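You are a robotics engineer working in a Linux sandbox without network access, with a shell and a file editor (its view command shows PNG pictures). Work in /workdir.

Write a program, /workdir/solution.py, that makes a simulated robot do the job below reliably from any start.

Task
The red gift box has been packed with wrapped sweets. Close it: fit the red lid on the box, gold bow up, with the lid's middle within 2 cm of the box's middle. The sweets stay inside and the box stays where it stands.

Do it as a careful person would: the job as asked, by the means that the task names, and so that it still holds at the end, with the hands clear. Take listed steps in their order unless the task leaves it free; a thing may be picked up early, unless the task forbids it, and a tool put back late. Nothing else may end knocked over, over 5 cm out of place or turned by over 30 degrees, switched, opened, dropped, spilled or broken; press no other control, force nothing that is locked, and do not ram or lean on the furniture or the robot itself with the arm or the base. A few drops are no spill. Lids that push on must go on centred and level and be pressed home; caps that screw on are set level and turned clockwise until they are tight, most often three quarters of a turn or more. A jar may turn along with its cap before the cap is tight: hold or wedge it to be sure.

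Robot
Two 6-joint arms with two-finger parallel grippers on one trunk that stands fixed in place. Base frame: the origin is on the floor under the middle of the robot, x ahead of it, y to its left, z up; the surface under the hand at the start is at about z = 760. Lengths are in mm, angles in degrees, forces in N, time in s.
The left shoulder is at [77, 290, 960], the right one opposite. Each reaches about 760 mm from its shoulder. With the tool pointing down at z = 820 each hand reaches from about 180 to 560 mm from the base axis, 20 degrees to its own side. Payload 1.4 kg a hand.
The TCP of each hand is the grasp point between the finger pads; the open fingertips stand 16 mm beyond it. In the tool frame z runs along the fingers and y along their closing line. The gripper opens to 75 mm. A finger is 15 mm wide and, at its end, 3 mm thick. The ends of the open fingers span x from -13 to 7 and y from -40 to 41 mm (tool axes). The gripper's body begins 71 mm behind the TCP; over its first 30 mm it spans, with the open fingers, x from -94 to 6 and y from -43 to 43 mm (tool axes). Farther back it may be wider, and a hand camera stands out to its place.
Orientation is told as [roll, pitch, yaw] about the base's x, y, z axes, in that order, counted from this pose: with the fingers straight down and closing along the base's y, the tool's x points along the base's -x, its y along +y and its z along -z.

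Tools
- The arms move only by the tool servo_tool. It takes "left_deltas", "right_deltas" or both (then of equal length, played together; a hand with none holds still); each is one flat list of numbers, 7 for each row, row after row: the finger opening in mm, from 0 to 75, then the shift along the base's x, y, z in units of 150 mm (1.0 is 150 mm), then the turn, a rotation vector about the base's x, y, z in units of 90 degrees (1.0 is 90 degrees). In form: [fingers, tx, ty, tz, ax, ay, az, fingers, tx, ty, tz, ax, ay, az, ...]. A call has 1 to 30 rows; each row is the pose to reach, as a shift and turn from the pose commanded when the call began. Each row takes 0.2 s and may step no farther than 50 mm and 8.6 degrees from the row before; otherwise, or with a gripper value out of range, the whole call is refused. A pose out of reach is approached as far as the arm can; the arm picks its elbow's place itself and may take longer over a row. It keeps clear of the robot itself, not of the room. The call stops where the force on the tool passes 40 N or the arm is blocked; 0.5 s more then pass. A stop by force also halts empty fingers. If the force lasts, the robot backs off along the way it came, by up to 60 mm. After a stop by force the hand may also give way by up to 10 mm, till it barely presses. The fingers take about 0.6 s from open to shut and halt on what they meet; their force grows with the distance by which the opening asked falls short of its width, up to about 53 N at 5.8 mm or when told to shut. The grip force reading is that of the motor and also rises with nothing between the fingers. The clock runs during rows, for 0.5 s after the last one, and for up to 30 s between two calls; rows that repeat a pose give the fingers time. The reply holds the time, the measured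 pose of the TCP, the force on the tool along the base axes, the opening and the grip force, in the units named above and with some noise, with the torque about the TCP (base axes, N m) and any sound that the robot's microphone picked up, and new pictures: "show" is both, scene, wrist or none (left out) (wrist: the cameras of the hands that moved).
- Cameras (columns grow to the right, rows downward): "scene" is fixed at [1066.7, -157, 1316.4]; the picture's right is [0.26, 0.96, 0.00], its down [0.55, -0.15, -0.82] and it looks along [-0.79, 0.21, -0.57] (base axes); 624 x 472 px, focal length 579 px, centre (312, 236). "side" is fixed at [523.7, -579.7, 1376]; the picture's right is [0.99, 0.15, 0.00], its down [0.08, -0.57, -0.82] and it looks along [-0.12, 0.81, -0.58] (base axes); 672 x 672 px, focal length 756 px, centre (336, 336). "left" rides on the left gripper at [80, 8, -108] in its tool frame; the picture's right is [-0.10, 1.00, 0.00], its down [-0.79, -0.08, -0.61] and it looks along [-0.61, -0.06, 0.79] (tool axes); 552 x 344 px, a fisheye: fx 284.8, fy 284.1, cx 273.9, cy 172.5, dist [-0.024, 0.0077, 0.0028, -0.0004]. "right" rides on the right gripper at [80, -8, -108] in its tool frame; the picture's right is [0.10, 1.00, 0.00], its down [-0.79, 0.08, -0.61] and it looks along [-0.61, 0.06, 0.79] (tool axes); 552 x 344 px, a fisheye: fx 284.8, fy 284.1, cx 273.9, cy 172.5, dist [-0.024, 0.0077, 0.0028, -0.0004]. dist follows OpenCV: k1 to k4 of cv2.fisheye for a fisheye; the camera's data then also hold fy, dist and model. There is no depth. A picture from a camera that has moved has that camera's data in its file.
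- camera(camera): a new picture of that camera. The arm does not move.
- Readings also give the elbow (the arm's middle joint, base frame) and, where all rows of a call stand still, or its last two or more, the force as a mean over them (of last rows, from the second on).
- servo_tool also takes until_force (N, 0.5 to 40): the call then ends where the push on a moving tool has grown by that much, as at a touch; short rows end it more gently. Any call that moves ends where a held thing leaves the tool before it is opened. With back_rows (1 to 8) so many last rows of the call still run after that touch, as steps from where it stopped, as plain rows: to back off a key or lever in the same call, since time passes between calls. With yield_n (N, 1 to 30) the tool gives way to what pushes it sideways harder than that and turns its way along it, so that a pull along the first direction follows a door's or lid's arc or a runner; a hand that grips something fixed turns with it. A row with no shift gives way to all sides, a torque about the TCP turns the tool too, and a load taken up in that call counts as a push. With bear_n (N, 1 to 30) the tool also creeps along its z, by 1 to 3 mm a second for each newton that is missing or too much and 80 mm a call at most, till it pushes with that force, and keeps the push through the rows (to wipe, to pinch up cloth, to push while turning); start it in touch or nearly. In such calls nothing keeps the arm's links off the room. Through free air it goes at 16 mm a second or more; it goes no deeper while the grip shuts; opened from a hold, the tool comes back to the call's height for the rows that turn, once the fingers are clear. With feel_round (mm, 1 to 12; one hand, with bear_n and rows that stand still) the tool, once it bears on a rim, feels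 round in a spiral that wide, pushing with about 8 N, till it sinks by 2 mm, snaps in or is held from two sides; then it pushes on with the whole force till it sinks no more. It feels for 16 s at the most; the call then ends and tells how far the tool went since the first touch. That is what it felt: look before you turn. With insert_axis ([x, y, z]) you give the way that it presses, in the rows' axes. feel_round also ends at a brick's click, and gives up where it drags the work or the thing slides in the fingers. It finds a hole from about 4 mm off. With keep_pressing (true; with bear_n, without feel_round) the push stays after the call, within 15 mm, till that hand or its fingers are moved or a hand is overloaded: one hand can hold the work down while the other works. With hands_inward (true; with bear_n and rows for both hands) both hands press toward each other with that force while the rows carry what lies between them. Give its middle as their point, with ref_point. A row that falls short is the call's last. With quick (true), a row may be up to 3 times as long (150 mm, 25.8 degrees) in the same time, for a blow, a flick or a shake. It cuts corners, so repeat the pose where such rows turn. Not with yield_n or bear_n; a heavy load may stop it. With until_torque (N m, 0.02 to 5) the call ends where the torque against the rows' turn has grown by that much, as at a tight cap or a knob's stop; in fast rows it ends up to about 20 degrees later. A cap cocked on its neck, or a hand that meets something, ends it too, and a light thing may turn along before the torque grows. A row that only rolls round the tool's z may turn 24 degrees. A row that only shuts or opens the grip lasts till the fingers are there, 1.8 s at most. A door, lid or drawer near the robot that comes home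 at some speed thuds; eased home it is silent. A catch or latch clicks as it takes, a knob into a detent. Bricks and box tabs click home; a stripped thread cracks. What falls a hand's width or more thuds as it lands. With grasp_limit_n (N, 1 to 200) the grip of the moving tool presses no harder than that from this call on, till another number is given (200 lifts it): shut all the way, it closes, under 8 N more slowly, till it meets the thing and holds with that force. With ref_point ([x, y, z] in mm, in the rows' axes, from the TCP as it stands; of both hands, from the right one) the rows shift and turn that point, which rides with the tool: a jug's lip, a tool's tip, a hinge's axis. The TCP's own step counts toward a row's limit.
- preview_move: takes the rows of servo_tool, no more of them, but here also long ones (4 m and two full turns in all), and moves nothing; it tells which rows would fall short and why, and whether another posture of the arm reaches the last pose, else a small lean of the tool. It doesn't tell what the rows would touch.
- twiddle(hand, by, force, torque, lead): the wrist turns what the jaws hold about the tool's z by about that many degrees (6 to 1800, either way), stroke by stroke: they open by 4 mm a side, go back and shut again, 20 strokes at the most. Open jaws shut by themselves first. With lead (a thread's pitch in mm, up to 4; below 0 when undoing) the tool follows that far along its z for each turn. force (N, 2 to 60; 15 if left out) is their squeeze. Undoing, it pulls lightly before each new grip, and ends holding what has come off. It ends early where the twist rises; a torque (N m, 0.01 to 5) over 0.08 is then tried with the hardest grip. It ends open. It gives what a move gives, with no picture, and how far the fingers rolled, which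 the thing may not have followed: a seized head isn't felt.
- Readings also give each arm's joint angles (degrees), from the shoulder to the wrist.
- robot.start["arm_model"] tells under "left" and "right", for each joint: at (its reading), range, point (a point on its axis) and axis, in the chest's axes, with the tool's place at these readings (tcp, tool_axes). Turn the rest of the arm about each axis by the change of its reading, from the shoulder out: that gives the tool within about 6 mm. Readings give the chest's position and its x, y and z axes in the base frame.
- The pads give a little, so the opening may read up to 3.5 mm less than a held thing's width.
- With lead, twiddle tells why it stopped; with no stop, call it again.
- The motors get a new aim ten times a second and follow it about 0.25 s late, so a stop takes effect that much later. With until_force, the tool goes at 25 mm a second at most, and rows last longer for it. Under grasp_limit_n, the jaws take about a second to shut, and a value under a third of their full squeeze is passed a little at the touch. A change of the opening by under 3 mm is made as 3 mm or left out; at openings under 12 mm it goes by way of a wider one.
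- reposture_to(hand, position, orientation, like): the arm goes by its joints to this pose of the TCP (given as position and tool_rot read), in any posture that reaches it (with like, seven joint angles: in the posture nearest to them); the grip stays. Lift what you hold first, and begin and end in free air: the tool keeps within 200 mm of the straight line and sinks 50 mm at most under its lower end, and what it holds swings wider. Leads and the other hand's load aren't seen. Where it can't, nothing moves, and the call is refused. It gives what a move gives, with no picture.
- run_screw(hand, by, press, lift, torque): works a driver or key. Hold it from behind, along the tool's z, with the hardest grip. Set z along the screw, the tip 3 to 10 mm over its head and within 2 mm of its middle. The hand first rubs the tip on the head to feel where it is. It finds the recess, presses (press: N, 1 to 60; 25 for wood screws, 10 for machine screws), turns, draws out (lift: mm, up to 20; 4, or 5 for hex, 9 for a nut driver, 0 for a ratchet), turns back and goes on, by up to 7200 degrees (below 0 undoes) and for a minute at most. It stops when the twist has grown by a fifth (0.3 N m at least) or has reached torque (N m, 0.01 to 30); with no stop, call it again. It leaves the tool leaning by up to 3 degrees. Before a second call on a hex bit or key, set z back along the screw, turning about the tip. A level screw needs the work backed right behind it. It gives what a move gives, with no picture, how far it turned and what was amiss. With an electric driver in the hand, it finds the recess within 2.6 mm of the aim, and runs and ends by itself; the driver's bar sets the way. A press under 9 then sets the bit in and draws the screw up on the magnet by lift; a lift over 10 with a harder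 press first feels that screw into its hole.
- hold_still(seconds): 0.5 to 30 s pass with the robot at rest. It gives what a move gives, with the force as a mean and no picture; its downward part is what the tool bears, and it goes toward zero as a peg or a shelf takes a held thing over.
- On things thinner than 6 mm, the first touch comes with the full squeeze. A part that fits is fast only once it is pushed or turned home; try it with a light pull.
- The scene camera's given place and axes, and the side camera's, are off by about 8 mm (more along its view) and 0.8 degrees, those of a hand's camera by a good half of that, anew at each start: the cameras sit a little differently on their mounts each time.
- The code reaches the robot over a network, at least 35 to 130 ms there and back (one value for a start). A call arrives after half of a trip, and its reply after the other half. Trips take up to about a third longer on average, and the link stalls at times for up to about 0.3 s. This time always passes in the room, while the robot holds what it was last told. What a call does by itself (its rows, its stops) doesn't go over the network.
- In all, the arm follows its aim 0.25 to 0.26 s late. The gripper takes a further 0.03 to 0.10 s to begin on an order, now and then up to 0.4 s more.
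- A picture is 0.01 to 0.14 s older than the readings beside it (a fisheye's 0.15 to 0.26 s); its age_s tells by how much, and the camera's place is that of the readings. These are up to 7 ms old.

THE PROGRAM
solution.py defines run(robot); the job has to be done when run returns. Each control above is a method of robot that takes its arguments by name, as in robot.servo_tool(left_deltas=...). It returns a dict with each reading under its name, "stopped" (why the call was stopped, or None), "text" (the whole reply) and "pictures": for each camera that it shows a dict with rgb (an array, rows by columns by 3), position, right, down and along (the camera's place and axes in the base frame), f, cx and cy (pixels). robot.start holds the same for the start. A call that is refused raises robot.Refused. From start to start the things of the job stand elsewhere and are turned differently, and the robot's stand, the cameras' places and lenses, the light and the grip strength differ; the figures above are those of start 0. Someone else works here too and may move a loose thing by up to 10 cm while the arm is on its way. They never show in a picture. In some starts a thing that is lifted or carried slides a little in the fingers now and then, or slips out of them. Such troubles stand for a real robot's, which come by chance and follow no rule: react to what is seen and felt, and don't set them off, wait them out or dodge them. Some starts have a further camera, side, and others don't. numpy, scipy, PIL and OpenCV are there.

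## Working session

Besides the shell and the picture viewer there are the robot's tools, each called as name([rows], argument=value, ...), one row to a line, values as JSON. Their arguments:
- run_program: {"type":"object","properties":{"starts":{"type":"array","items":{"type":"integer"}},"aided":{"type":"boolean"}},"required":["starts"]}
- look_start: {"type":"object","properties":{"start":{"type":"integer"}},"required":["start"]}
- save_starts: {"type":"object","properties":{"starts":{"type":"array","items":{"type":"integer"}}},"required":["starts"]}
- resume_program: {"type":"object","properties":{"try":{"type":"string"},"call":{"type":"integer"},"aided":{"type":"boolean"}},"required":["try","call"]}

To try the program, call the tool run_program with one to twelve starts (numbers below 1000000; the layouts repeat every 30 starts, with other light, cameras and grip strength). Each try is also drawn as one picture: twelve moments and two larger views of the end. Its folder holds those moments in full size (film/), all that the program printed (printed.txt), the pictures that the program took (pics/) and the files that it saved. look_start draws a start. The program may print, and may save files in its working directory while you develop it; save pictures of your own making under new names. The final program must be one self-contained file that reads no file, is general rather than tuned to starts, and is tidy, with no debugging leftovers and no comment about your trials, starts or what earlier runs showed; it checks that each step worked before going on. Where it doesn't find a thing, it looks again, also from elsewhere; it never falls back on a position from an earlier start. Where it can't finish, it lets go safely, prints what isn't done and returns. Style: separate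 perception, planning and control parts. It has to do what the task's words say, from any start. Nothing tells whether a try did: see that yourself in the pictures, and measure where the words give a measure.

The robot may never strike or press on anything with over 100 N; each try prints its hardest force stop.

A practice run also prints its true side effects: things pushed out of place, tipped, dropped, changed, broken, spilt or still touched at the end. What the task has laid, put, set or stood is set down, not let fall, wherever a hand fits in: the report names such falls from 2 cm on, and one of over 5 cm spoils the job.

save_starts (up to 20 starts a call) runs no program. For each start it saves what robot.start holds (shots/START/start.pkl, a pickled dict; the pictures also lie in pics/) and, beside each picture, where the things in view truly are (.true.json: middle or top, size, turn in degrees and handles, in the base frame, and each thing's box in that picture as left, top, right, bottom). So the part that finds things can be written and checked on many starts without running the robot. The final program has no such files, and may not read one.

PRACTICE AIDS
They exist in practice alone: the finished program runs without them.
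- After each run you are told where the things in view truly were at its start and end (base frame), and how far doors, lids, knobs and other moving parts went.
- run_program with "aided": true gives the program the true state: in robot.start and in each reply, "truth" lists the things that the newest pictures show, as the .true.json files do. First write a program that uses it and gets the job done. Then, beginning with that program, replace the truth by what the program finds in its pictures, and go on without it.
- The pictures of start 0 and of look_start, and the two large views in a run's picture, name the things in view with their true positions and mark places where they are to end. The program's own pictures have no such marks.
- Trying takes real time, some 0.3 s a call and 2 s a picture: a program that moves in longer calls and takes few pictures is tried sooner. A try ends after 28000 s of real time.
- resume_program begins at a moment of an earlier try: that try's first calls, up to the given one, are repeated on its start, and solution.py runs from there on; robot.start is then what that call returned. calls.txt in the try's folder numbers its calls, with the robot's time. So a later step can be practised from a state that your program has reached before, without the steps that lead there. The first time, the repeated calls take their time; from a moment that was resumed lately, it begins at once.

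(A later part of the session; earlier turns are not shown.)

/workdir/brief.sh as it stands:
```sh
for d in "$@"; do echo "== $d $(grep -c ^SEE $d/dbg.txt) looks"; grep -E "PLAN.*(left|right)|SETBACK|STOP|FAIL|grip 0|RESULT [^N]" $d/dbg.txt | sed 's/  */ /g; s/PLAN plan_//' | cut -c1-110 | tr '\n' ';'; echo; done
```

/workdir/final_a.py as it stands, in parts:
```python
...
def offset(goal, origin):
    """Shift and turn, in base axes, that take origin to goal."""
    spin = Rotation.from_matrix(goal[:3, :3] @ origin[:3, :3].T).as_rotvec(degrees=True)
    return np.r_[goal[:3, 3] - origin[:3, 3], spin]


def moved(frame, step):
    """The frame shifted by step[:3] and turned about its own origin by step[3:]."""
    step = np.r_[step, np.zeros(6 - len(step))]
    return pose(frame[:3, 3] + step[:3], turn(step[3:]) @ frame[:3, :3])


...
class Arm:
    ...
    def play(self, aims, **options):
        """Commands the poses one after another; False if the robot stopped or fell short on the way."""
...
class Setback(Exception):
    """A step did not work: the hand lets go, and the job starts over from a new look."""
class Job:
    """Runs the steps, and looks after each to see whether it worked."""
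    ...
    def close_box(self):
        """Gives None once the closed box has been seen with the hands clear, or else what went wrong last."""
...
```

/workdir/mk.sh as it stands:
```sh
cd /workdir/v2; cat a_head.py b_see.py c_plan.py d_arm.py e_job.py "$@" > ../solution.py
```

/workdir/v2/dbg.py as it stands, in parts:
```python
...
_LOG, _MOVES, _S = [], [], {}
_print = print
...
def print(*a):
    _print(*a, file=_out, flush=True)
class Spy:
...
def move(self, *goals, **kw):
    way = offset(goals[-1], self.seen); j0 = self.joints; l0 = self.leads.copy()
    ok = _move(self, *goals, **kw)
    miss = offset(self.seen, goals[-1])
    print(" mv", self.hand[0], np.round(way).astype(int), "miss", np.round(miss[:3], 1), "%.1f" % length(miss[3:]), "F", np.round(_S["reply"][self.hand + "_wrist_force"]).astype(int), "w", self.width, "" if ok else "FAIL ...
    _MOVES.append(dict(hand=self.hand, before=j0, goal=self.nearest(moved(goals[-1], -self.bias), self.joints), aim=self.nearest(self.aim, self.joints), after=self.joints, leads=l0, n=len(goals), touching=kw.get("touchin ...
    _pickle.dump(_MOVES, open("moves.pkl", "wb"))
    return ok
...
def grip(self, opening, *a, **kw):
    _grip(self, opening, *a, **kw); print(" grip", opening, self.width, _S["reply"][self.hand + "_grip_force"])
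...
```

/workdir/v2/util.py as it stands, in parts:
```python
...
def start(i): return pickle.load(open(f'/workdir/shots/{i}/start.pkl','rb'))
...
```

run_program(starts=[47,48,49,51,52,53,55,56,57,58,59,31], aided=true)

```text
start 47: the program ran to its end; ended at 61 s after 50 calls; force stops 0; side effects: none; picture: runs/015_start47/film.png
truly, at the start (base frame, mm): box lid middle [566.0, 150.0, 786.0], turned 74.0 degrees; gift box middle [390.0, 50.0, 791.0], turned -90.0 degrees; wrapped sweet middle [377.0, 35.0, 772.0], turned -90.0 degrees; wrapped sweet middle [351.0, 65.0, 772.0], turned -90.0 degrees; wrapped sweet middle [429.0, 35.0, 772.0], turned -90.0 degrees; wrapped sweet middle [403.0, 65.0, 772.0], turned -90.0 degrees; glue gun switch middle [656.0, -201.0, 782.0], turned to 12.0 degrees (shut -12.0, open 12.0); hot glue stick middle [697.0, -207.0, 834.0], turned 11.0 degrees; glitter bauble middle [699.0, -113.0, 775.0], turned 41.0 degrees; glue gun middle [708.0, -205.0, 800.0], turned 11.0 degrees; glue gun trigger middle [714.0, -204.0, 788.0], turned to -0.0 degrees (shut 0.0, open 20.0); wooden star middle [722.0, -94.0, 765.0], turned -170.0 degrees
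truly, at the end (base frame, mm): box lid middle [392.0, 48.0, 822.0], turned 90.0 degrees; gift box middle [393.0, 48.0, 791.0], turned -90.0 degrees; glue gun switch middle [656.0, -201.0, 782.0], turned to 12.0 degrees (shut -12.0, open 12.0); hot glue stick middle [697.0, -207.0, 834.0], turned 11.0 degrees; glitter bauble middle [699.0, -113.0, 775.0], turned 41.0 degrees; glue gun trigger middle [714.0, -204.0, 788.0], turned to -0.0 degrees (shut 0.0, open 20.0); glue gun middle [708.0, -205.0, 800.0], turned 11.0 degrees; wooden star middle [722.0, -94.0, 765.0], turned -170.0 degrees; glue gun cord middle [646.0, -437.0, 766.0]; frosted craft berry middle [738.0, -39.0, 768.0], turned -104.0 degrees; glue gun stand middle [769.0, -193.0, 767.0], turned to -0.0 degrees (shut 55.0, open 0.0); gold fir sprig middle [763.0, 119.0, 834.0], turned -138.0 degrees; frosted craft berry middle [759.0, -73.0, 768.0], turned -29.0 degrees; glitter bauble middle [759.0, -28.0, 775.0], turned 173.0 degrees; wooden star middle [765.0, -54.0, 765.0], turned -158.0 degrees; frosted craft berry middle [791.0, -140.0, 768.0], turned 87.0 degrees
truly, parts that move: glue gun switch turns from -12 (shut) to 12 (open) degrees: 12 at the start, 12 to 12 on the way, 12 at the end; glue gun trigger turns from 0 (shut) to 20 (open) degrees: -0 at the start, -0 to -0 on the way, -0 at the end; glue gun stand turns from 55 (shut) to 0 (open) degrees: -0 at the start, -0 to -0 on the way, -0 at the end
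RESULT None

start 48: the program ran to its end; ended at 83 s after 69 calls; force stops 0; side effects: none; picture: runs/015_start48/film.png
truly, at the start (base frame, mm): box lid middle [650.0, 69.0, 786.0], turned -17.0 degrees; gift box middle [490.0, -50.0, 791.0], turned -90.0 degrees; wrapped sweet middle [451.0, -35.0, 772.0], turned -90.0 degrees; wrapped sweet middle [477.0, -65.0, 772.0], turned -90.0 degrees; wrapped sweet middle [503.0, -35.0, 772.0], turned -90.0 degrees; wrapped sweet middle [529.0, -65.0, 772.0], turned -90.0 degrees
truly, at the end (base frame, mm): box lid middle [493.0, -52.0, 822.0], turned 0.0 degrees; gift box middle [492.0, -53.0, 791.0], turned -90.0 degrees; glue gun switch middle [756.0, -301.0, 782.0], turned to 12.0 degrees (shut -12.0, open 12.0); hot glue stick middle [797.0, -307.0, 834.0], turned 11.0 degrees; glitter bauble middle [799.0, -213.0, 775.0], turned 41.0 degrees; glue gun trigger middle [814.0, -304.0, 788.0], turned to -0.0 degrees (shut 0.0, open 20.0); glue gun middle [808.0, -305.0, 800.0], turned 11.0 degrees; wooden star middle [822.0, -194.0, 765.0], turned -170.0 degrees; glue gun cord middle [746.0, -537.0, 766.0]; frosted craft berry middle [838.0, -139.0, 768.0], turned -104.0 degrees; glue gun stand middle [869.0, -293.0, 767.0], turned to -0.0 degrees (shut 55.0, open 0.0); frosted craft berry middle [859.0, -173.0, 768.0], turned -29.0 degrees; gold fir sprig middle [863.0, 19.0, 834.0], turned -138.0 degrees; glitter bauble middle [859.0, -128.0, 775.0], turned 173.0 degrees; wooden star middle [865.0, -154.0, 765.0], turned -158.0 degrees; frosted craft berry middle [891.0, -240.0, 768.0], turned 87.0 degrees
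truly, parts that move: glue gun switch turns from -12 (shut) to 12 (open) degrees: 12 at the start, 12 to 12 on the way, 12 at the end; right table drawer slides from 0 (shut) to 320 (open) mm: 0 at the start, 0 to 0 on the way, 0 at the end; glue gun trigger turns from 0 (shut) to 20 (open) degrees: -0 at the start, -0 to -0 on the way, -0 at the end; glue gun stand turns from 55 (shut) to 0 (open) degrees: -0 at the start, -0 to -0 on the way, -0 at the end
RESULT None

start 49: the program ran to its end; ended at 55 s after 49 calls; force stops 0; side effects: none; picture: runs/015_start49/film.png
truly, at the start (base frame, mm): box lid middle [622.0, 41.0, 786.0], turned -56.0 degrees; gift box middle [440.0, -50.0, 791.0], turned -90.0 degrees; wrapped sweet middle [401.0, -35.0, 772.0], turned -90.0 degrees; wrapped sweet middle [427.0, -65.0, 772.0], turned -90.0 degrees; wrapped sweet middle [453.0, -35.0, 772.0], turned -90.0 degrees; wrapped sweet middle [479.0, -65.0, 772.0], turned -90.0 degrees; left table drawer middle [538.0, 340.0, 670.0], slid to 0.0 (shut 0.0, open 320.0)
truly, at the end (base frame, mm): box lid middle [442.0, -53.0, 822.0], turned -90.0 degrees; gift box middle [443.0, -52.0, 791.0], turned -90.0 degrees; glue gun switch middle [706.0, -301.0, 782.0], turned to 12.0 degrees (shut -12.0, open 12.0); hot glue stick middle [747.0, -307.0, 834.0], turned 11.0 degrees; glitter bauble middle [749.0, -213.0, 775.0], turned 41.0 degrees; glue gun trigger middle [764.0, -304.0, 788.0], turned to -0.0 degrees (shut 0.0, open 20.0); glue gun middle [758.0, -305.0, 800.0], turned 11.0 degrees; wooden star middle [772.0, -194.0, 765.0], turned -170.0 degrees; glue gun cord middle [696.0, -537.0, 766.0]; frosted craft berry middle [788.0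, -139.0, 768.0], turned -104.0 degrees; glue gun stand middle [819.0, -293.0, 767.0], turned to -0.0 degrees (shut 55.0, open 0.0); frosted craft berry middle [809.0, -173.0, 768.0], turned -29.0 degrees; gold fir sprig middle [813.0, 19.0, 834.0], turned -138.0 degrees; glitter bauble middle [809.0, -128.0, 775.0], turned 173.0 degrees; wooden star middle [815.0, -154.0, 765.0], turned -158.0 degrees; frosted craft berry middle [841.0, -240.0, 768.0], turned 87.0 degrees
truly, parts that move: left table drawer slides from 0 (shut) to 320 (open) mm: 0 at the start, 0 to 0 on the way, 0 at the end; glue gun switch turns from -12 (shut) to 12 (open) degrees: 12 at the start, 12 to 12 on the way, 12 at the end; right table drawer slides from 0 (shut) to 320 (open) mm: 0 at the start, 0 to 0 on the way, 0 at the end; glue gun trigger turns from 0 (shut) to 20 (open) degrees: -0 at the start, -0 to -0 on the way, -0 at the end; glue gun stand turns from 55 (shut) to 0 (open) degrees: -0 at the start, -0 to -0 on the way, -0 at the end
RESULT None

start 51: the program ran to its end; ended at 57 s after 48 calls; force stops 0; side effects: none; picture: runs/015_start51/film.png
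truly, at the start (base frame, mm): box lid middle [683.0, 144.0, 786.0], turned -42.0 degrees; gift box middle [490.0, 50.0, 791.0], turned -90.0 degrees; wrapped sweet middle [451.0, 65.0, 772.0], turned -90.0 degrees; wrapped sweet middle [503.0, 65.0, 772.0], turned -90.0 degrees; wrapped sweet middle [477.0, 35.0, 772.0], turned -90.0 degrees; wrapped sweet middle [529.0, 35.0, 772.0], turned -90.0 degrees
truly, at the end (base frame, mm): box lid middle [494.0, 48.0, 822.0], turned -1.0 degrees; gift box middle [494.0, 48.0, 791.0], turned -90.0 degrees; glue gun switch middle [756.0, -201.0, 782.0], turned to 12.0 degrees (shut -12.0, open 12.0); hot glue stick middle [797.0, -207.0, 834.0], turned 11.0 degrees; glitter bauble middle [799.0, -113.0, 775.0], turned 41.0 degrees; glue gun trigger middle [814.0, -204.0, 788.0], turned to -0.0 degrees (shut 0.0, open 20.0); glue gun middle [808.0, -205.0, 800.0], turned 11.0 degrees; wooden star middle [822.0, -94.0, 765.0], turned -170.0 degrees; glue gun cord middle [746.0, -437.0, 766.0]; glue gun stand middle [869.0, -193.0, 767.0], turned to -0.0 degrees (shut 55.0, open 0.0); frosted craft berry middle [838.0, -39.0, 768.0], turned -104.0 degrees; gold fir sprig middle [863.0, 119.0, 834.0], turned -138.0 degrees; frosted craft berry middle [859.0, -73.0, 768.0], turned -29.0 degrees; glitter bauble middle [859.0, -28.0, 775.0], turned 173.0 degrees; wooden star middle [865.0, -54.0, 765.0], turned -158.0 degrees; frosted craft berry middle [891.0, -140.0, 768.0], turned 87.0 degrees
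truly, parts that move: glue gun switch turns from -12 (shut) to 12 (open) degrees: 12 at the start, 12 to 12 on the way, 12 at the end; right table drawer slides from 0 (shut) to 320 (open) mm: 0 at the start, 0 to 0 on the way, 0 at the end; glue gun trigger turns from 0 (shut) to 20 (open) degrees: -0 at the start, -0 to -0 on the way, -0 at the end; glue gun stand turns from 55 (shut) to 0 (open) degrees: -0 at the start, -0 to -0 on the way, -0 at the end
RESULT None

start 52: the program ran to its end; ended at 60 s after 54 calls; force stops 0; side effects: none; picture: runs/015_start52/film.png
truly, at the start (base frame, mm): box lid middle [681.0, 78.0, 786.0], turned -32.0 degrees; gift box middle [490.0, 0.0, 791.0], turned -90.0 degrees; wrapped sweet middle [451.0, 15.0, 772.0], turned -90.0 degrees; wrapped sweet middle [477.0, -15.0, 772.0], turned -90.0 degrees; wrapped sweet middle [503.0, 15.0, 772.0], turned -90.0 degrees; wrapped sweet middle [529.0, -15.0, 772.0], turned -90.0 degrees
truly, at the end (base frame, mm): box lid middle [492.0, -3.0, 822.0], turned 0.0 degrees; gift box middle [492.0, -3.0, 791.0], turned -90.0 degrees; glue gun switch middle [756.0, -251.0, 782.0], turned to 12.0 degrees (shut -12.0, open 12.0); hot glue stick middle [797.0, -257.0, 834.0], turned 11.0 degrees; glitter bauble middle [799.0, -163.0, 775.0], turned 41.0 degrees; glue gun trigger middle [814.0, -254.0, 788.0], turned to -0.0 degrees (shut 0.0, open 20.0); glue gun middle [808.0, -255.0, 800.0], turned 11.0 degrees; wooden star middle [822.0, -144.0, 765.0], turned -170.0 degrees; glue gun cord middle [746.0, -487.0, 766.0]; frosted craft berry middle [838.0, -88.0, 768.0], turned -104.0 degrees; glue gun stand middle [869.0, -243.0, 767.0], turned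 to -0.0 degrees (shut 55.0, open 0.0); frosted craft berry middle [859.0, -123.0, 768.0], turned -29.0 degrees; glitter bauble middle [859.0, -77.0, 775.0], turned 173.0 degrees; wooden star middle [865.0, -104.0, 765.0], turned -158.0 degrees; frosted craft berry middle [891.0, -190.0, 768.0], turned 87.0 degrees; gold fir sprig middle [863.0, 70.0, 834.0], turned -138.0 degrees
truly, parts that move: glue gun switch turns from -12 (shut) to 12 (open) degrees: 12 at the start, 12 to 12 on the way, 12 at the end; right table drawer slides from 0 (shut) to 320 (open) mm: 0 at the start, 0 to 0 on the way, 0 at the end; glue gun trigger turns from 0 (shut) to 20 (open) degrees: -0 at the start, -0 to -0 on the way, -0 at the end; glue gun stand turns from 55 (shut) to 0 (open) degrees: -0 at the start, -0 to -0 on the way, -0 at the end
RESULT None

start 53: the program ran to its end; ended at 61 s after 50 calls; force stops 0; side effects: none; picture: runs/015_start53/film.png
truly, at the start (base frame, mm): box lid middle [611.0, 92.0, 786.0], turned -24.0 degrees; gift box middle [440.0, 50.0, 791.0], turned -90.0 degrees; wrapped sweet middle [401.0, 65.0, 772.0], turned -90.0 degrees; wrapped sweet middle [427.0, 35.0, 772.0], turned -90.0 degrees; wrapped sweet middle [453.0, 65.0, 772.0], turned -90.0 degrees; wrapped sweet middle [479.0, 35.0, 772.0], turned -90.0 degrees; left table drawer middle [538.0, 440.0, 670.0], slid to 0.0 (shut 0.0, open 320.0)
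truly, at the end (base frame, mm): box lid middle [442.0, 49.0, 822.0], turned -1.0 degrees; gift box middle [441.0, 49.0, 791.0], turned -91.0 degrees; glue gun switch middle [706.0, -201.0, 782.0], turned to 12.0 degrees (shut -12.0, open 12.0); hot glue stick middle [747.0, -207.0, 834.0], turned 11.0 degrees; glitter bauble middle [749.0, -113.0, 775.0], turned 41.0 degrees; glue gun trigger middle [764.0, -204.0, 788.0], turned to -0.0 degrees (shut 0.0, open 20.0); glue gun middle [758.0, -205.0, 800.0], turned 11.0 degrees; wooden star middle [772.0, -94.0, 765.0], turned -170.0 degrees; glue gun cord middle [696.0, -437.0, 766.0]; frosted craft berry middle [788.0, -39.0, 768.0], turned -104.0 degrees; glue gun stand middle [819.0, -193.0, 767.0], turned to -0.0 degrees (shut 55.0, open 0.0); frosted craft berry middle [809.0, -73.0, 768.0], turned -29.0 degrees; gold fir sprig middle [813.0, 119.0, 834.0], turned -138.0 degrees; glitter bauble middle [809.0, -28.0, 775.0], turned 173.0 degrees; wooden star middle [815.0, -54.0, 765.0], turned -158.0 degrees; frosted craft berry middle [841.0, -140.0, 768.0], turned 87.0 degrees
truly, parts that move: left table drawer slides from 0 (shut) to 320 (open) mm: 0 at the start, 0 to 0 on the way, 0 at the end; glue gun switch turns from -12 (shut) to 12 (open) degrees: 12 at the start, 12 to 12 on the way, 12 at the end; right table drawer slides from 0 (shut) to 320 (open) mm: 0 at the start, 0 to 0 on the way, 0 at the end; glue gun trigger turns from 0 (shut) to 20 (open) degrees: -0 at the start, -0 to -0 on the way, -0 at the end; glue gun stand turns from 55 (shut) to 0 (open) degrees: -0 at the start, -0 to -0 on the way, -0 at the end
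RESULT None

start 55: the program ran to its end; ended at 85 s after 61 calls; force stops 0; side effects: none; picture: runs/015_start55/film.png
truly, at the start (base frame, mm): box lid middle [619.0, 111.0, 786.0], turned 3.0 degrees; gift box middle [440.0, 0.0, 791.0], turned -90.0 degrees; wrapped sweet middle [427.0, -15.0, 772.0], turned -90.0 degrees; wrapped sweet middle [401.0, 15.0, 772.0], turned -90.0 degrees; wrapped sweet middle [453.0, 15.0, 772.0], turned -90.0 degrees; wrapped sweet middle [479.0, -15.0, 772.0], turned -90.0 degrees
truly, at the end (base frame, mm): box lid middle [443.0, -6.0, 822.0], turned 0.0 degrees; gift box middle [444.0, -6.0, 791.0], turned -90.0 degrees; glue gun switch middle [706.0, -251.0, 782.0], turned to 12.0 degrees (shut -12.0, open 12.0); hot glue stick middle [747.0, -257.0, 834.0], turned 11.0 degrees; glitter bauble middle [749.0, -163.0, 775.0], turned 41.0 degrees; glue gun trigger middle [764.0, -254.0, 788.0], turned to -0.0 degrees (shut 0.0, open 20.0); glue gun middle [758.0, -255.0, 800.0], turned 11.0 degrees; wooden star middle [772.0, -144.0, 765.0], turned -170.0 degrees; glue gun cord middle [696.0, -487.0, 766.0]; frosted craft berry middle [788.0, -89.0, 768.0], turned -104.0 degrees; frosted craft berry middle [809.0, -123.0, 768.0], turned -29.0 degrees; gold fir sprig middle [813.0, 69.0, 834.0], turned -138.0 degrees; glitter bauble middle [809.0, -78.0, 775.0], turned 173.0 degrees; wooden star middle [815.0, -104.0, 765.0], turned -158.0 degrees; frosted craft berry middle [841.0, -190.0, 768.0], turned 87.0 degrees
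truly, parts that move: glue gun switch turns from -12 (shut) to 12 (open) degrees: 12 at the start, 12 to 12 on the way, 12 at the end; glue gun trigger turns from 0 (shut) to 20 (open) degrees: -0 at the start, -0 to -0 on the way, -0 at the end; glue gun stand turns from 55 (shut) to 0 (open) degrees: -0 at the start, -0 to -0 on the way, -0 at the end
RESULT None

start 56: the program ran to its end; ended at 66 s after 48 calls; force stops 0; side effects: none; picture: runs/015_start56/film.png
truly, at the start (base frame, mm): box lid middle [646.0, 10.0, 786.0], turned -82.0 degrees; gift box middle [440.0, 0.0, 791.0], turned -90.0 degrees; wrapped sweet middle [427.0, -15.0, 772.0], turned -90.0 degrees; wrapped sweet middle [401.0, 15.0, 772.0], turned -90.0 degrees; wrapped sweet middle [453.0, 15.0, 772.0], turned -90.0 degrees; wrapped sweet middle [479.0, -15.0, 772.0], turned -90.0 degrees
truly, at the end (base frame, mm): box lid middle [441.0, -3.0, 822.0], turned -90.0 degrees; gift box middle [442.0, -3.0, 791.0], turned -90.0 degrees; glue gun switch middle [706.0, -251.0, 782.0], turned to 12.0 degrees (shut -12.0, open 12.0); hot glue stick middle [747.0, -257.0, 834.0], turned 11.0 degrees; glue gun feed collar middle [771.0, -252.0, 822.0], slid to -0.0 (shut 0.0, open 4.0); glitter bauble middle [749.0, -163.0, 775.0], turned 41.0 degrees; glue gun trigger middle [764.0, -254.0, 788.0], turned to -0.0 degrees (shut 0.0, open 20.0); glue gun middle [758.0, -255.0, 800.0], turned 11.0 degrees; wooden star middle [772.0, -144.0, 765.0], turned -170.0 degrees; glue gun cord middle [696.0, -487.0, 766.0]; frosted craft berry middle [788.0, -89.0, 768.0], turned -104.0 degrees; glue gun stand middle [819.0, -243.0, 767.0], turned to -0.0 degrees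 (shut 55.0, open 0.0); frosted craft berry middle [809.0, -123.0, 768.0], turned -29.0 degrees; gold fir sprig middle [813.0, 69.0, 834.0], turned -138.0 degrees; glitter bauble middle [809.0, -78.0, 775.0], turned 173.0 degrees; wooden star middle [815.0, -104.0, 765.0], turned -158.0 degrees
truly, parts that move: glue gun switch turns from -12 (shut) to 12 (open) degrees: 12 at the start, 12 to 12 on the way, 12 at the end; glue gun feed collar slides from 0 (shut) to 4 (open) mm: -0 at the start, -0 to -0 on the way, -0 at the end; glue gun trigger turns from 0 (shut) to 20 (open) degrees: -0 at the start, -0 to -0 on the way, -0 at the end; glue gun stand turns from 55 (shut) to 0 (open) degrees: -0 at the start, -0 to -0 on the way, -0 at the end
RESULT None

start 57: the program ran to its end; ended at 66 s after 51 calls; force stops 0; side effects: none; picture: runs/015_start57/film.png
truly, at the start (base frame, mm): box lid middle [685.0, 13.0, 786.0], turned 139.0 degrees; gift box middle [490.0, -50.0, 791.0], turned -90.0 degrees; wrapped sweet middle [451.0, -35.0, 772.0], turned -90.0 degrees; wrapped sweet middle [477.0, -65.0, 772.0], turned -90.0 degrees; wrapped sweet middle [503.0, -35.0, 772.0], turned -90.0 degrees; wrapped sweet middle [529.0, -65.0, 772.0], turned -90.0 degrees
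truly, at the end (base frame, mm): box lid middle [493.0, -52.0, 822.0], turned 179.0 degrees; gift box middle [493.0, -53.0, 791.0], turned -90.0 degrees; glue gun switch middle [756.0, -301.0, 782.0], turned to 12.0 degrees (shut -12.0, open 12.0); hot glue stick middle [797.0, -307.0, 834.0], turned 11.0 degrees; glitter bauble middle [799.0, -213.0, 775.0], turned 41.0 degrees; glue gun trigger middle [814.0, -304.0, 788.0], turned to -0.0 degrees (shut 0.0, open 20.0); glue gun middle [808.0, -305.0, 800.0], turned 11.0 degrees; wooden star middle [822.0, -194.0, 765.0], turned -170.0 degrees; glue gun cord middle [746.0, -537.0, 766.0]; gold fir sprig middle [863.0, 19.0, 834.0], turned -138.0 degrees; frosted craft berry middle [838.0, -139.0, 768.0], turned -104.0 degrees; glue gun stand middle [869.0, -293.0, 767.0], turned to -0.0 degrees (shut 55.0, open 0.0); frosted craft berry middle [859.0, -173.0, 768.0], turned -29.0 degrees; glitter bauble middle [859.0, -128.0, 775.0], turned 173.0 degrees; wooden star middle [865.0, -154.0, 765.0], turned -158.0 degrees; frosted craft berry middle [891.0, -240.0, 768.0], turned 87.0 degrees
truly, parts that move: glue gun switch turns from -12 (shut) to 12 (open) degrees: 12 at the start, 12 to 12 on the way, 12 at the end; right table drawer slides from 0 (shut) to 320 (open) mm: 0 at the start, 0 to 0 on the way, 0 at the end; glue gun stand turns from 55 (shut) to 0 (open) degrees: -0 at the start, -0 to -0 on the way, -0 at the end; glue gun trigger turns from 0 (shut) to 20 (open) degrees: -0 at the start, -0 to -0 on the way, -0 at the end
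RESULT None

start 58: the program ran to its end; ended at 56 s after 49 calls; force stops 0; side effects: none; picture: runs/015_start58/film.png
truly, at the start (base frame, mm): box lid middle [530.0, 35.0, 786.0], turned -2.0 degrees; gift box middle [390.0, 0.0, 791.0], turned -90.0 degrees; wrapped sweet middle [351.0, 15.0, 772.0], turned -90.0 degrees; wrapped sweet middle [403.0, 15.0, 772.0], turned -90.0 degrees; wrapped sweet middle [377.0, -15.0, 772.0], turned -90.0 degrees; wrapped sweet middle [429.0, -15.0, 772.0], turned -90.0 degrees
truly, at the end (base frame, mm): box lid middle [391.0, -2.0, 822.0], turned 0.0 degrees; gift box middle [392.0, -2.0, 791.0], turned -90.0 degrees; glue gun switch middle [656.0, -251.0, 782.0], turned to 12.0 degrees (shut -12.0, open 12.0); hot glue stick middle [697.0, -257.0, 834.0], turned 11.0 degrees; glitter bauble middle [699.0, -163.0, 775.0], turned 41.0 degrees; glue gun trigger middle [714.0, -254.0, 788.0], turned to -0.0 degrees (shut 0.0, open 20.0); glue gun middle [708.0, -255.0, 800.0], turned 11.0 degrees; wooden star middle [722.0, -144.0, 765.0], turned -170.0 degrees; glue gun cord middle [646.0, -487.0, 766.0]; frosted craft berry middle [738.0, -88.0, 768.0], turned -104.0 degrees; glue gun stand middle [769.0, -243.0, 767.0], turned to -0.0 degrees (shut 55.0, open 0.0); frosted craft berry middle [759.0, -123.0, 768.0], turned -29.0 degrees; gold fir sprig middle [763.0, 70.0, 834.0], turned -138.0 degrees; glitter bauble middle [759.0, -77.0, 775.0], turned 173.0 degrees; wooden star middle [765.0, -104.0, 765.0], turned -158.0 degrees; frosted craft berry middle [791.0, -190.0, 768.0], turned 87.0 degrees
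truly, parts that move: glue gun switch turns from -12 (shut) to 12 (open) degrees: 12 at the start, 12 to 12 on the way, 12 at the end; glue gun trigger turns from 0 (shut) to 20 (open) degrees: -0 at the start, -0 to -0 on the way, -0 at the end; glue gun stand turns from 55 (shut) to 0 (open) degrees: -0 at the start, -0 to -0 on the way, -0 at the end
RESULT None

start 59: the program ran to its end; ended at 59 s after 49 calls; force stops 0; side effects: none; picture: runs/015_start59/film.png
truly, at the start (base frame, mm): box lid middle [662.0, 3.0, 786.0], turned 170.0 degrees; gift box middle [440.0, -50.0, 791.0], turned -90.0 degrees; wrapped sweet middle [427.0, -65.0, 772.0], turned -90.0 degrees; wrapped sweet middle [401.0, -35.0, 772.0], turned -90.0 degrees; wrapped sweet middle [453.0, -35.0, 772.0], turned -90.0 degrees; wrapped sweet middle [479.0, -65.0, 772.0], turned -90.0 degrees; left table drawer middle [538.0, 340.0, 670.0], slid to 0.0 (shut 0.0, open 320.0)
truly, at the end (base frame, mm): box lid middle [444.0, -51.0, 822.0], turned 180.0 degrees; gift box middle [443.0, -52.0, 791.0], turned -90.0 degrees; glue gun switch middle [706.0, -301.0, 782.0], turned to 12.0 degrees (shut -12.0, open 12.0); hot glue stick middle [747.0, -307.0, 834.0], turned 11.0 degrees; glitter bauble middle [749.0, -213.0, 775.0], turned 41.0 degrees; glue gun trigger middle [764.0, -304.0, 788.0], turned to -0.0 degrees (shut 0.0, open 20.0); glue gun middle [758.0, -305.0, 800.0], turned 11.0 degrees; wooden star middle [772.0, -194.0, 765.0], turned -170.0 degrees; glue gun cord middle [696.0, -537.0, 766.0]; frosted craft berry middle [788.0, -139.0, 768.0], turned -104.0 degrees; glue gun stand middle [819.0, -293.0, 767.0], turned to -0.0 degrees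 (shut 55.0, open 0.0); frosted craft berry middle [809.0, -173.0, 768.0], turned -29.0 degrees; gold fir sprig middle [813.0, 19.0, 834.0], turned -138.0 degrees; glitter bauble middle [809.0, -128.0, 775.0], turned 173.0 degrees; wooden star middle [815.0, -154.0, 765.0], turned -158.0 degrees; frosted craft berry middle [841.0, -240.0, 768.0], turned 87.0 degrees
truly, parts that move: left table drawer slides from 0 (shut) to 320 (open) mm: 0 at the start, 0 to 0 on the way, 0 at the end; glue gun switch turns from -12 (shut) to 12 (open) degrees: 12 at the start, 12 to 12 on the way, 12 at the end; right table drawer slides from 0 (shut) to 320 (open) mm: 0 at the start, 0 to 0 on the way, 0 at the end; glue gun trigger turns from 0 (shut) to 20 (open) degrees: -0 at the start, -0 to -0 on the way, -0 at the end; glue gun stand turns from 55 (shut) to 0 (open) degrees: -0 at the start, -0 to -0 on the way, -0 at the end
RESULT None

start 31: the program ran to its end; ended at 59 s after 48 calls; force stops 0; side effects: none; picture: runs/015_start31/film.png
truly, at the start (base frame, mm): box lid middle [613.0, 67.0, 786.0], turned 62.0 degrees; gift box middle [440.0, 0.0, 791.0], turned -90.0 degrees; wrapped sweet middle [401.0, 15.0, 772.0], turned -90.0 degrees; wrapped sweet middle [427.0, -15.0, 772.0], turned -90.0 degrees; wrapped sweet middle [453.0, 15.0, 772.0], turned -90.0 degrees; wrapped sweet middle [479.0, -15.0, 772.0], turned -90.0 degrees
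truly, at the end (base frame, mm): box lid middle [440.0, -2.0, 822.0], turned 90.0 degrees; gift box middle [441.0, -1.0, 791.0], turned -90.0 degrees; glue gun switch middle [706.0, -251.0, 782.0], turned to 12.0 degrees (shut -12.0, open 12.0); hot glue stick middle [747.0, -257.0, 834.0], turned 11.0 degrees; glitter bauble middle [749.0, -163.0, 775.0], turned 41.0 degrees; glue gun feed collar middle [771.0, -252.0, 822.0], slid to -0.0 (shut 0.0, open 4.0); glue gun trigger middle [764.0, -254.0, 788.0], turned to -0.0 degrees (shut 0.0, open 20.0); glue gun middle [758.0, -255.0, 800.0], turned 11.0 degrees; wooden star middle [772.0, -144.0, 765.0], turned -170.0 degrees; glue gun cord middle [696.0, -487.0, 766.0]; frosted craft berry middle [788.0, -89.0, 768.0], turned -104.0 degrees; glue gun stand middle [819.0, -243.0, 767.0], turned to -0.0 degrees (shut 55.0, open 0.0); frosted craft berry middle [809.0, -123.0, 768.0], turned -29.0 degrees; gold fir sprig middle [813.0, 69.0, 834.0], turned -138.0 degrees; glitter bauble middle [809.0, -78.0, 775.0], turned 173.0 degrees; wooden star middle [815.0, -104.0, 765.0], turned -158.0 degrees
truly, parts that move: glue gun switch turns from -12 (shut) to 12 (open) degrees: 12 at the start, 12 to 12 on the way, 12 at the end; right table drawer slides from 0 (shut) to 320 (open) mm: 0 at the start, 0 to 0 on the way, 0 at the end; glue gun feed collar slides from 0 (shut) to 4 (open) mm: -0 at the start, -0 to -0 on the way, -0 at the end; glue gun trigger turns from 0 (shut) to 20 (open) degrees: -0 at the start, -0 to -0 on the way, -0 at the end; glue gun stand turns from 55 (shut) to 0 (open) degrees: -0 at the start, -0 to -0 on the way, -0 at the end
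RESULT None
```

```bash
cd /workdir && sh brief.sh runs/015_*
```

```text
== runs/015_start31 8 looks
pinch left tilt 50 skew 45 back 5 ; grip 0 17.1 33.0;
== runs/015_start47 8 looks
pinch left tilt 30 skew 45 back 3 ; grip 0 17.1 33.6;
== runs/015_start48 11 looks
pinch left tilt 45 skew 0 back 5 ;SETBACK the lid or the box was moved;pinch left tilt 55 skew 0 back 6 ; grip 0 16.6 31.6;
== runs/015_start49 8 looks
pinch left tilt 45 skew 0 back 5 ; grip 0 17.2 31.6;
== runs/015_start51 8 looks
pinch left tilt 50 skew 0 back 5 ; grip 0 17.2 33.9;
== runs/015_start52 9 looks
pinch left tilt 50 skew 0 back 5 ; grip 0 16.8 31.8;
== runs/015_start53 8 looks
pinch left tilt 35 skew 0 back 4 ; grip 0 17.2 31.2;
== runs/015_start55 10 looks
pinch left tilt 40 skew 0 back 4 ;SETBACK the lid or the box was moved;pinch left tilt 50 skew -15 back 5 ; grip 0 15.6 31.8;
== runs/015_start56 8 looks
pinch left tilt 55 skew 30 back 6 ; grip 0 16.5 30.7;
== runs/015_start57 8 looks
pinch left tilt 55 skew 15 back 6 ; grip 0 17.0 30.9;
== runs/015_start58 8 looks
pinch left tilt 25 skew 0 back 3 ; grip 0 16.8 28.8;
== runs/015_start59 8 looks
pinch left tilt 55 skew -15 back 6 ; grip 0 17.1 31.6;
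```

```bash
cd /workdir && for d in runs/013_* runs/014_* runs/015_*; do echo -n "$(basename $d):$(ls $d/pics | grep -c side) "; done; echo; sed -n 1,40p runs/013_start5/dbg.txt | cut -c1-170
cat > v2/x3.py <<'EOF'
_carry = Job.carry
def carry(self, *lids, **kw):
    _S["carries"] = _S.get("carries", 0) + 1
    if _S["carries"] == 2:
        part = _S["part"]
        here = self.carried
        self.worker.move(moved(here, part * offset(lids[-1], here)) @ self.held, step=20)
        print("DROP at", part)
        arm = self.worker
        arm.opening = 45.0; arm.play([arm.aim] * 4)
        arm.grip(0)
    _carry(self, *lids, **kw) if self.worker.holds_bow else (_ for _ in ()).throw(Setback("the lid slipped out of the fingers"))
Job.carry = carry
def run(robot):
    rnd = np.random.default_rng(int(robot.start["pictures"]["scene"]["rgb"].sum()) % 100000)
    _S["part"] = rnd.uniform(0.35, 1.0)
    trouble = Job(Spy(robot)).close_box()
    print("RESULT", trouble); _print("RESULT", trouble, "part %.2f" % _S["part"])
EOF
sh mk.sh dbg.py x3.py
```

```text
013_start0:16 013_start10:16 013_start2:16 013_start3:22 013_start5:22 013_start6:16 013_start7:16 013_start8:16 014_start131:22 014_start132:16 014_start133:18 014_start134:20 014_start135:22 014_start136:22 015_start31:16 015_start47:16 015_start48:22 015_start49:16 015_start51:16 015_start52:18 015_start53:16 015_start55:20 015_start56:16 015_start57:16 015_start58:16 015_start59:16 
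SEE 0 box 488 50 y-0.0 lid-box 169.3 90.5 -0.1 y-6.7 t0.0 TRUE 170 91 0 y-7 t0 | sc 119/120 140/146 ri 19/99 121/151 le 103/112 125/158 si 120/120 107/118 n10 rl
PLAN plan_pinch left tilt 45 skew 0 back 5 
 mv r [161 -89 -33  22 -21  82] miss [-1.1 -0.3 -1.2] 0.5 F [-3  1  0] w 74.9 
 mv l [311 -51 -86   0 -44  -5] miss [0.5 2.2 1.5] 0.5 F [-6  2  1] w 45.1 
SEE 1 box 488 50 y0.1 lid-box 169.5 90.6 0.0 y-6.8 t0.0 TRUE 170 91 0 y-7 t0 | sc 119/120 133/146 si 118/120 35/118 ri 85/95 91/118 le 63/64 0/0 n8 rl
 mv l [  2  -5 -51  -1   0   1] miss [-1.  -0.1 -2.8] 0.3 F [-2  1  0] w 45.1 
SEE 2 box 488 50 y0.2 lid-box 169.7 90.8 0.1 y-6.9 t0.0 TRUE 170 91 0 y-7 t0 | sc 116/120 131/146 ri 80/95 88/118 si 107/120 36/118 le 78/90 3/3 n6 rl
 mv l [  1  -3 -26   0   0   0] miss [-1.   0.2 -1.2] 0.4 F [0 0 2] w 45.1 
 grip 0 17.0 31.6
STOP stopped in row 7 (left hand): the held thing left the tool; the commanded pose is now the measured one []
 mv l [ 0  0 93  0  0  0] miss [  0.4   0.  -15. ] 0.3 F [-6  2 -1] w 0.0 FAIL
SETBACK the lid slipped out of the fingers
 mv l [ 0  0 39  0  0  0] miss [ 0.7  1.  -3.1] 0.1 F [-4  2 -3] w 0.0 
 mv l [-175  143   13   11   11  -78] miss [-0.7  0.4  1.1] 0.7 F [-4 -1 -1] w 74.4 
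SEE 3 box 488 50 y0.0 lid-box 152.9 90.8 -0.0 y-8.0 t0.0 TRUE 153 91 0 y-8 t0 | sc 116/117 135/141 ri 68/87 85/115 si 114/120 36/118 le 111/114 100/118 n6 rl
PLAN plan_pinch left tilt 40 skew 0 back 4 
 mv l [ 155 -140  -51   -7   -6   75] miss [1.1 0.8 3.9] 0.4 F [-7  2 -1] w 46.3 
SEE 4 box 488 50 y0.1 lid-box 152.7 90.9 -0.0 y-8.0 t0.0 TRUE 153 91 0 y-8 t0 | sc 116/117 127/141 ri 68/87 74/114 si 113/120 34/118 le 73/74 6/6 n6 rl
 mv l [  2  -4 -51  -1  -1   2] miss [-0.2 -0.2 -0.6] 0.3 F [2 0 1] w 46.3 
SEE 5 box 488 50 y0.1 lid-box 153.0 91.1 -0.1 y-8.2 t0.0 TRUE 153 91 0 y-8 t0 | sc 112/117 120/141 ri 68/87 82/114 si 103/120 34/118 le 81/91 16/16 n6 rl
 mv l [  0   0 -28   0   0   0] miss [ 0.3 -0.8  1.4] 0.1 F [1 0 2] w 46.3 
 grip 0 17.0 31.1
 mv l [ 0  0 94  0  0  0] miss [ 0.   0.4 -1.5] 0.1 F [-1  1 -2] w 17.0 
SEE 6 box 488 50 y0.1 lid-box 153.1 90.7 91.4 y-9.9 t0.4 TRUE 153 91 92 y-10 t0 | sc 104/113 105/111 ri 39/96 88/118 si 83/118 34/118 le 80/102 4/4 n6 rl
 mv l [-163  -81   -8   -6   -5   10] miss [-0.1 -0.1 -0.3] 0.5 F [ 6 -4 -1] w 17.0 
SEE 7 box 488 50 y-0.1 lid-box -8.0 3.7 82.6 y-0.3 t6.3 TRUE -10 6 83 y0 t7 | sc 113/120 101/102 ri 70/97 74/80 si 0/63 34/77 le 86/102 0/0 n6 rl
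 mv l [  1   2 -19   0  -1   0] miss [-1.6  0.2 -2.7] 0.6 F [1 1 2] w 17.0 
 mv l [ 2  0  3  0 -1  0] miss [ 0.   1.2 -0.7] 0.4 F [ 3 -1 -1] w 17.0 
 mv l [ 12 -13 -19   5   5   0] miss [ 0.3 -0.5  1. ] 0.6 F [-4  3  0] w 17.0 
SEE 8 box 491 47 y0.3 lid-box -0.0 0.7 45.9 y0.1 t0.9 TRUE 0 1 45 y1 t1 | sc 88/97 53/53 ri 59/76 37/37 si 13/72 30/36 le 75/91 2/2 n6 rl
 mv l [ -3   2 -20   1  -1   0] miss [ 3.4 -2.1  9.6] 1.2 F [-1  1  4] w 17.0 
SEE 9 box 491 47 y0.2 lid-box 0.2 0.3 36.2 y-0.8 t1.3 TRUE 1 1 36 y-1 t0 | sc 86/95 42/42 ri 62/77 31/31 si 19/74 26/31 le 77/89 1/1 n6 rl
 grip 45.0 45.1 0.1
 mv l [ 0  0 82  0  0  0] miss [0.2 0.  1.7] 0.2 F [ 0  1 -3] w 45.1 
 mv l [ -8 237   8   9  10 -87] miss [ 0.7 -2.1  0.6] 0.5 F [-4  0 -2] w 74.9 
SEE 10 box 491 48 y0.2 lid-box 0.3 1.0 36.3 y-0.4 t1.3 TRUE 0 1 36 y0 t0 | sc 96/98 42/42 ri 67/79 29/32 si 18/73 26/31 le 80/80 31/31 n6 rl
RESULT None
```

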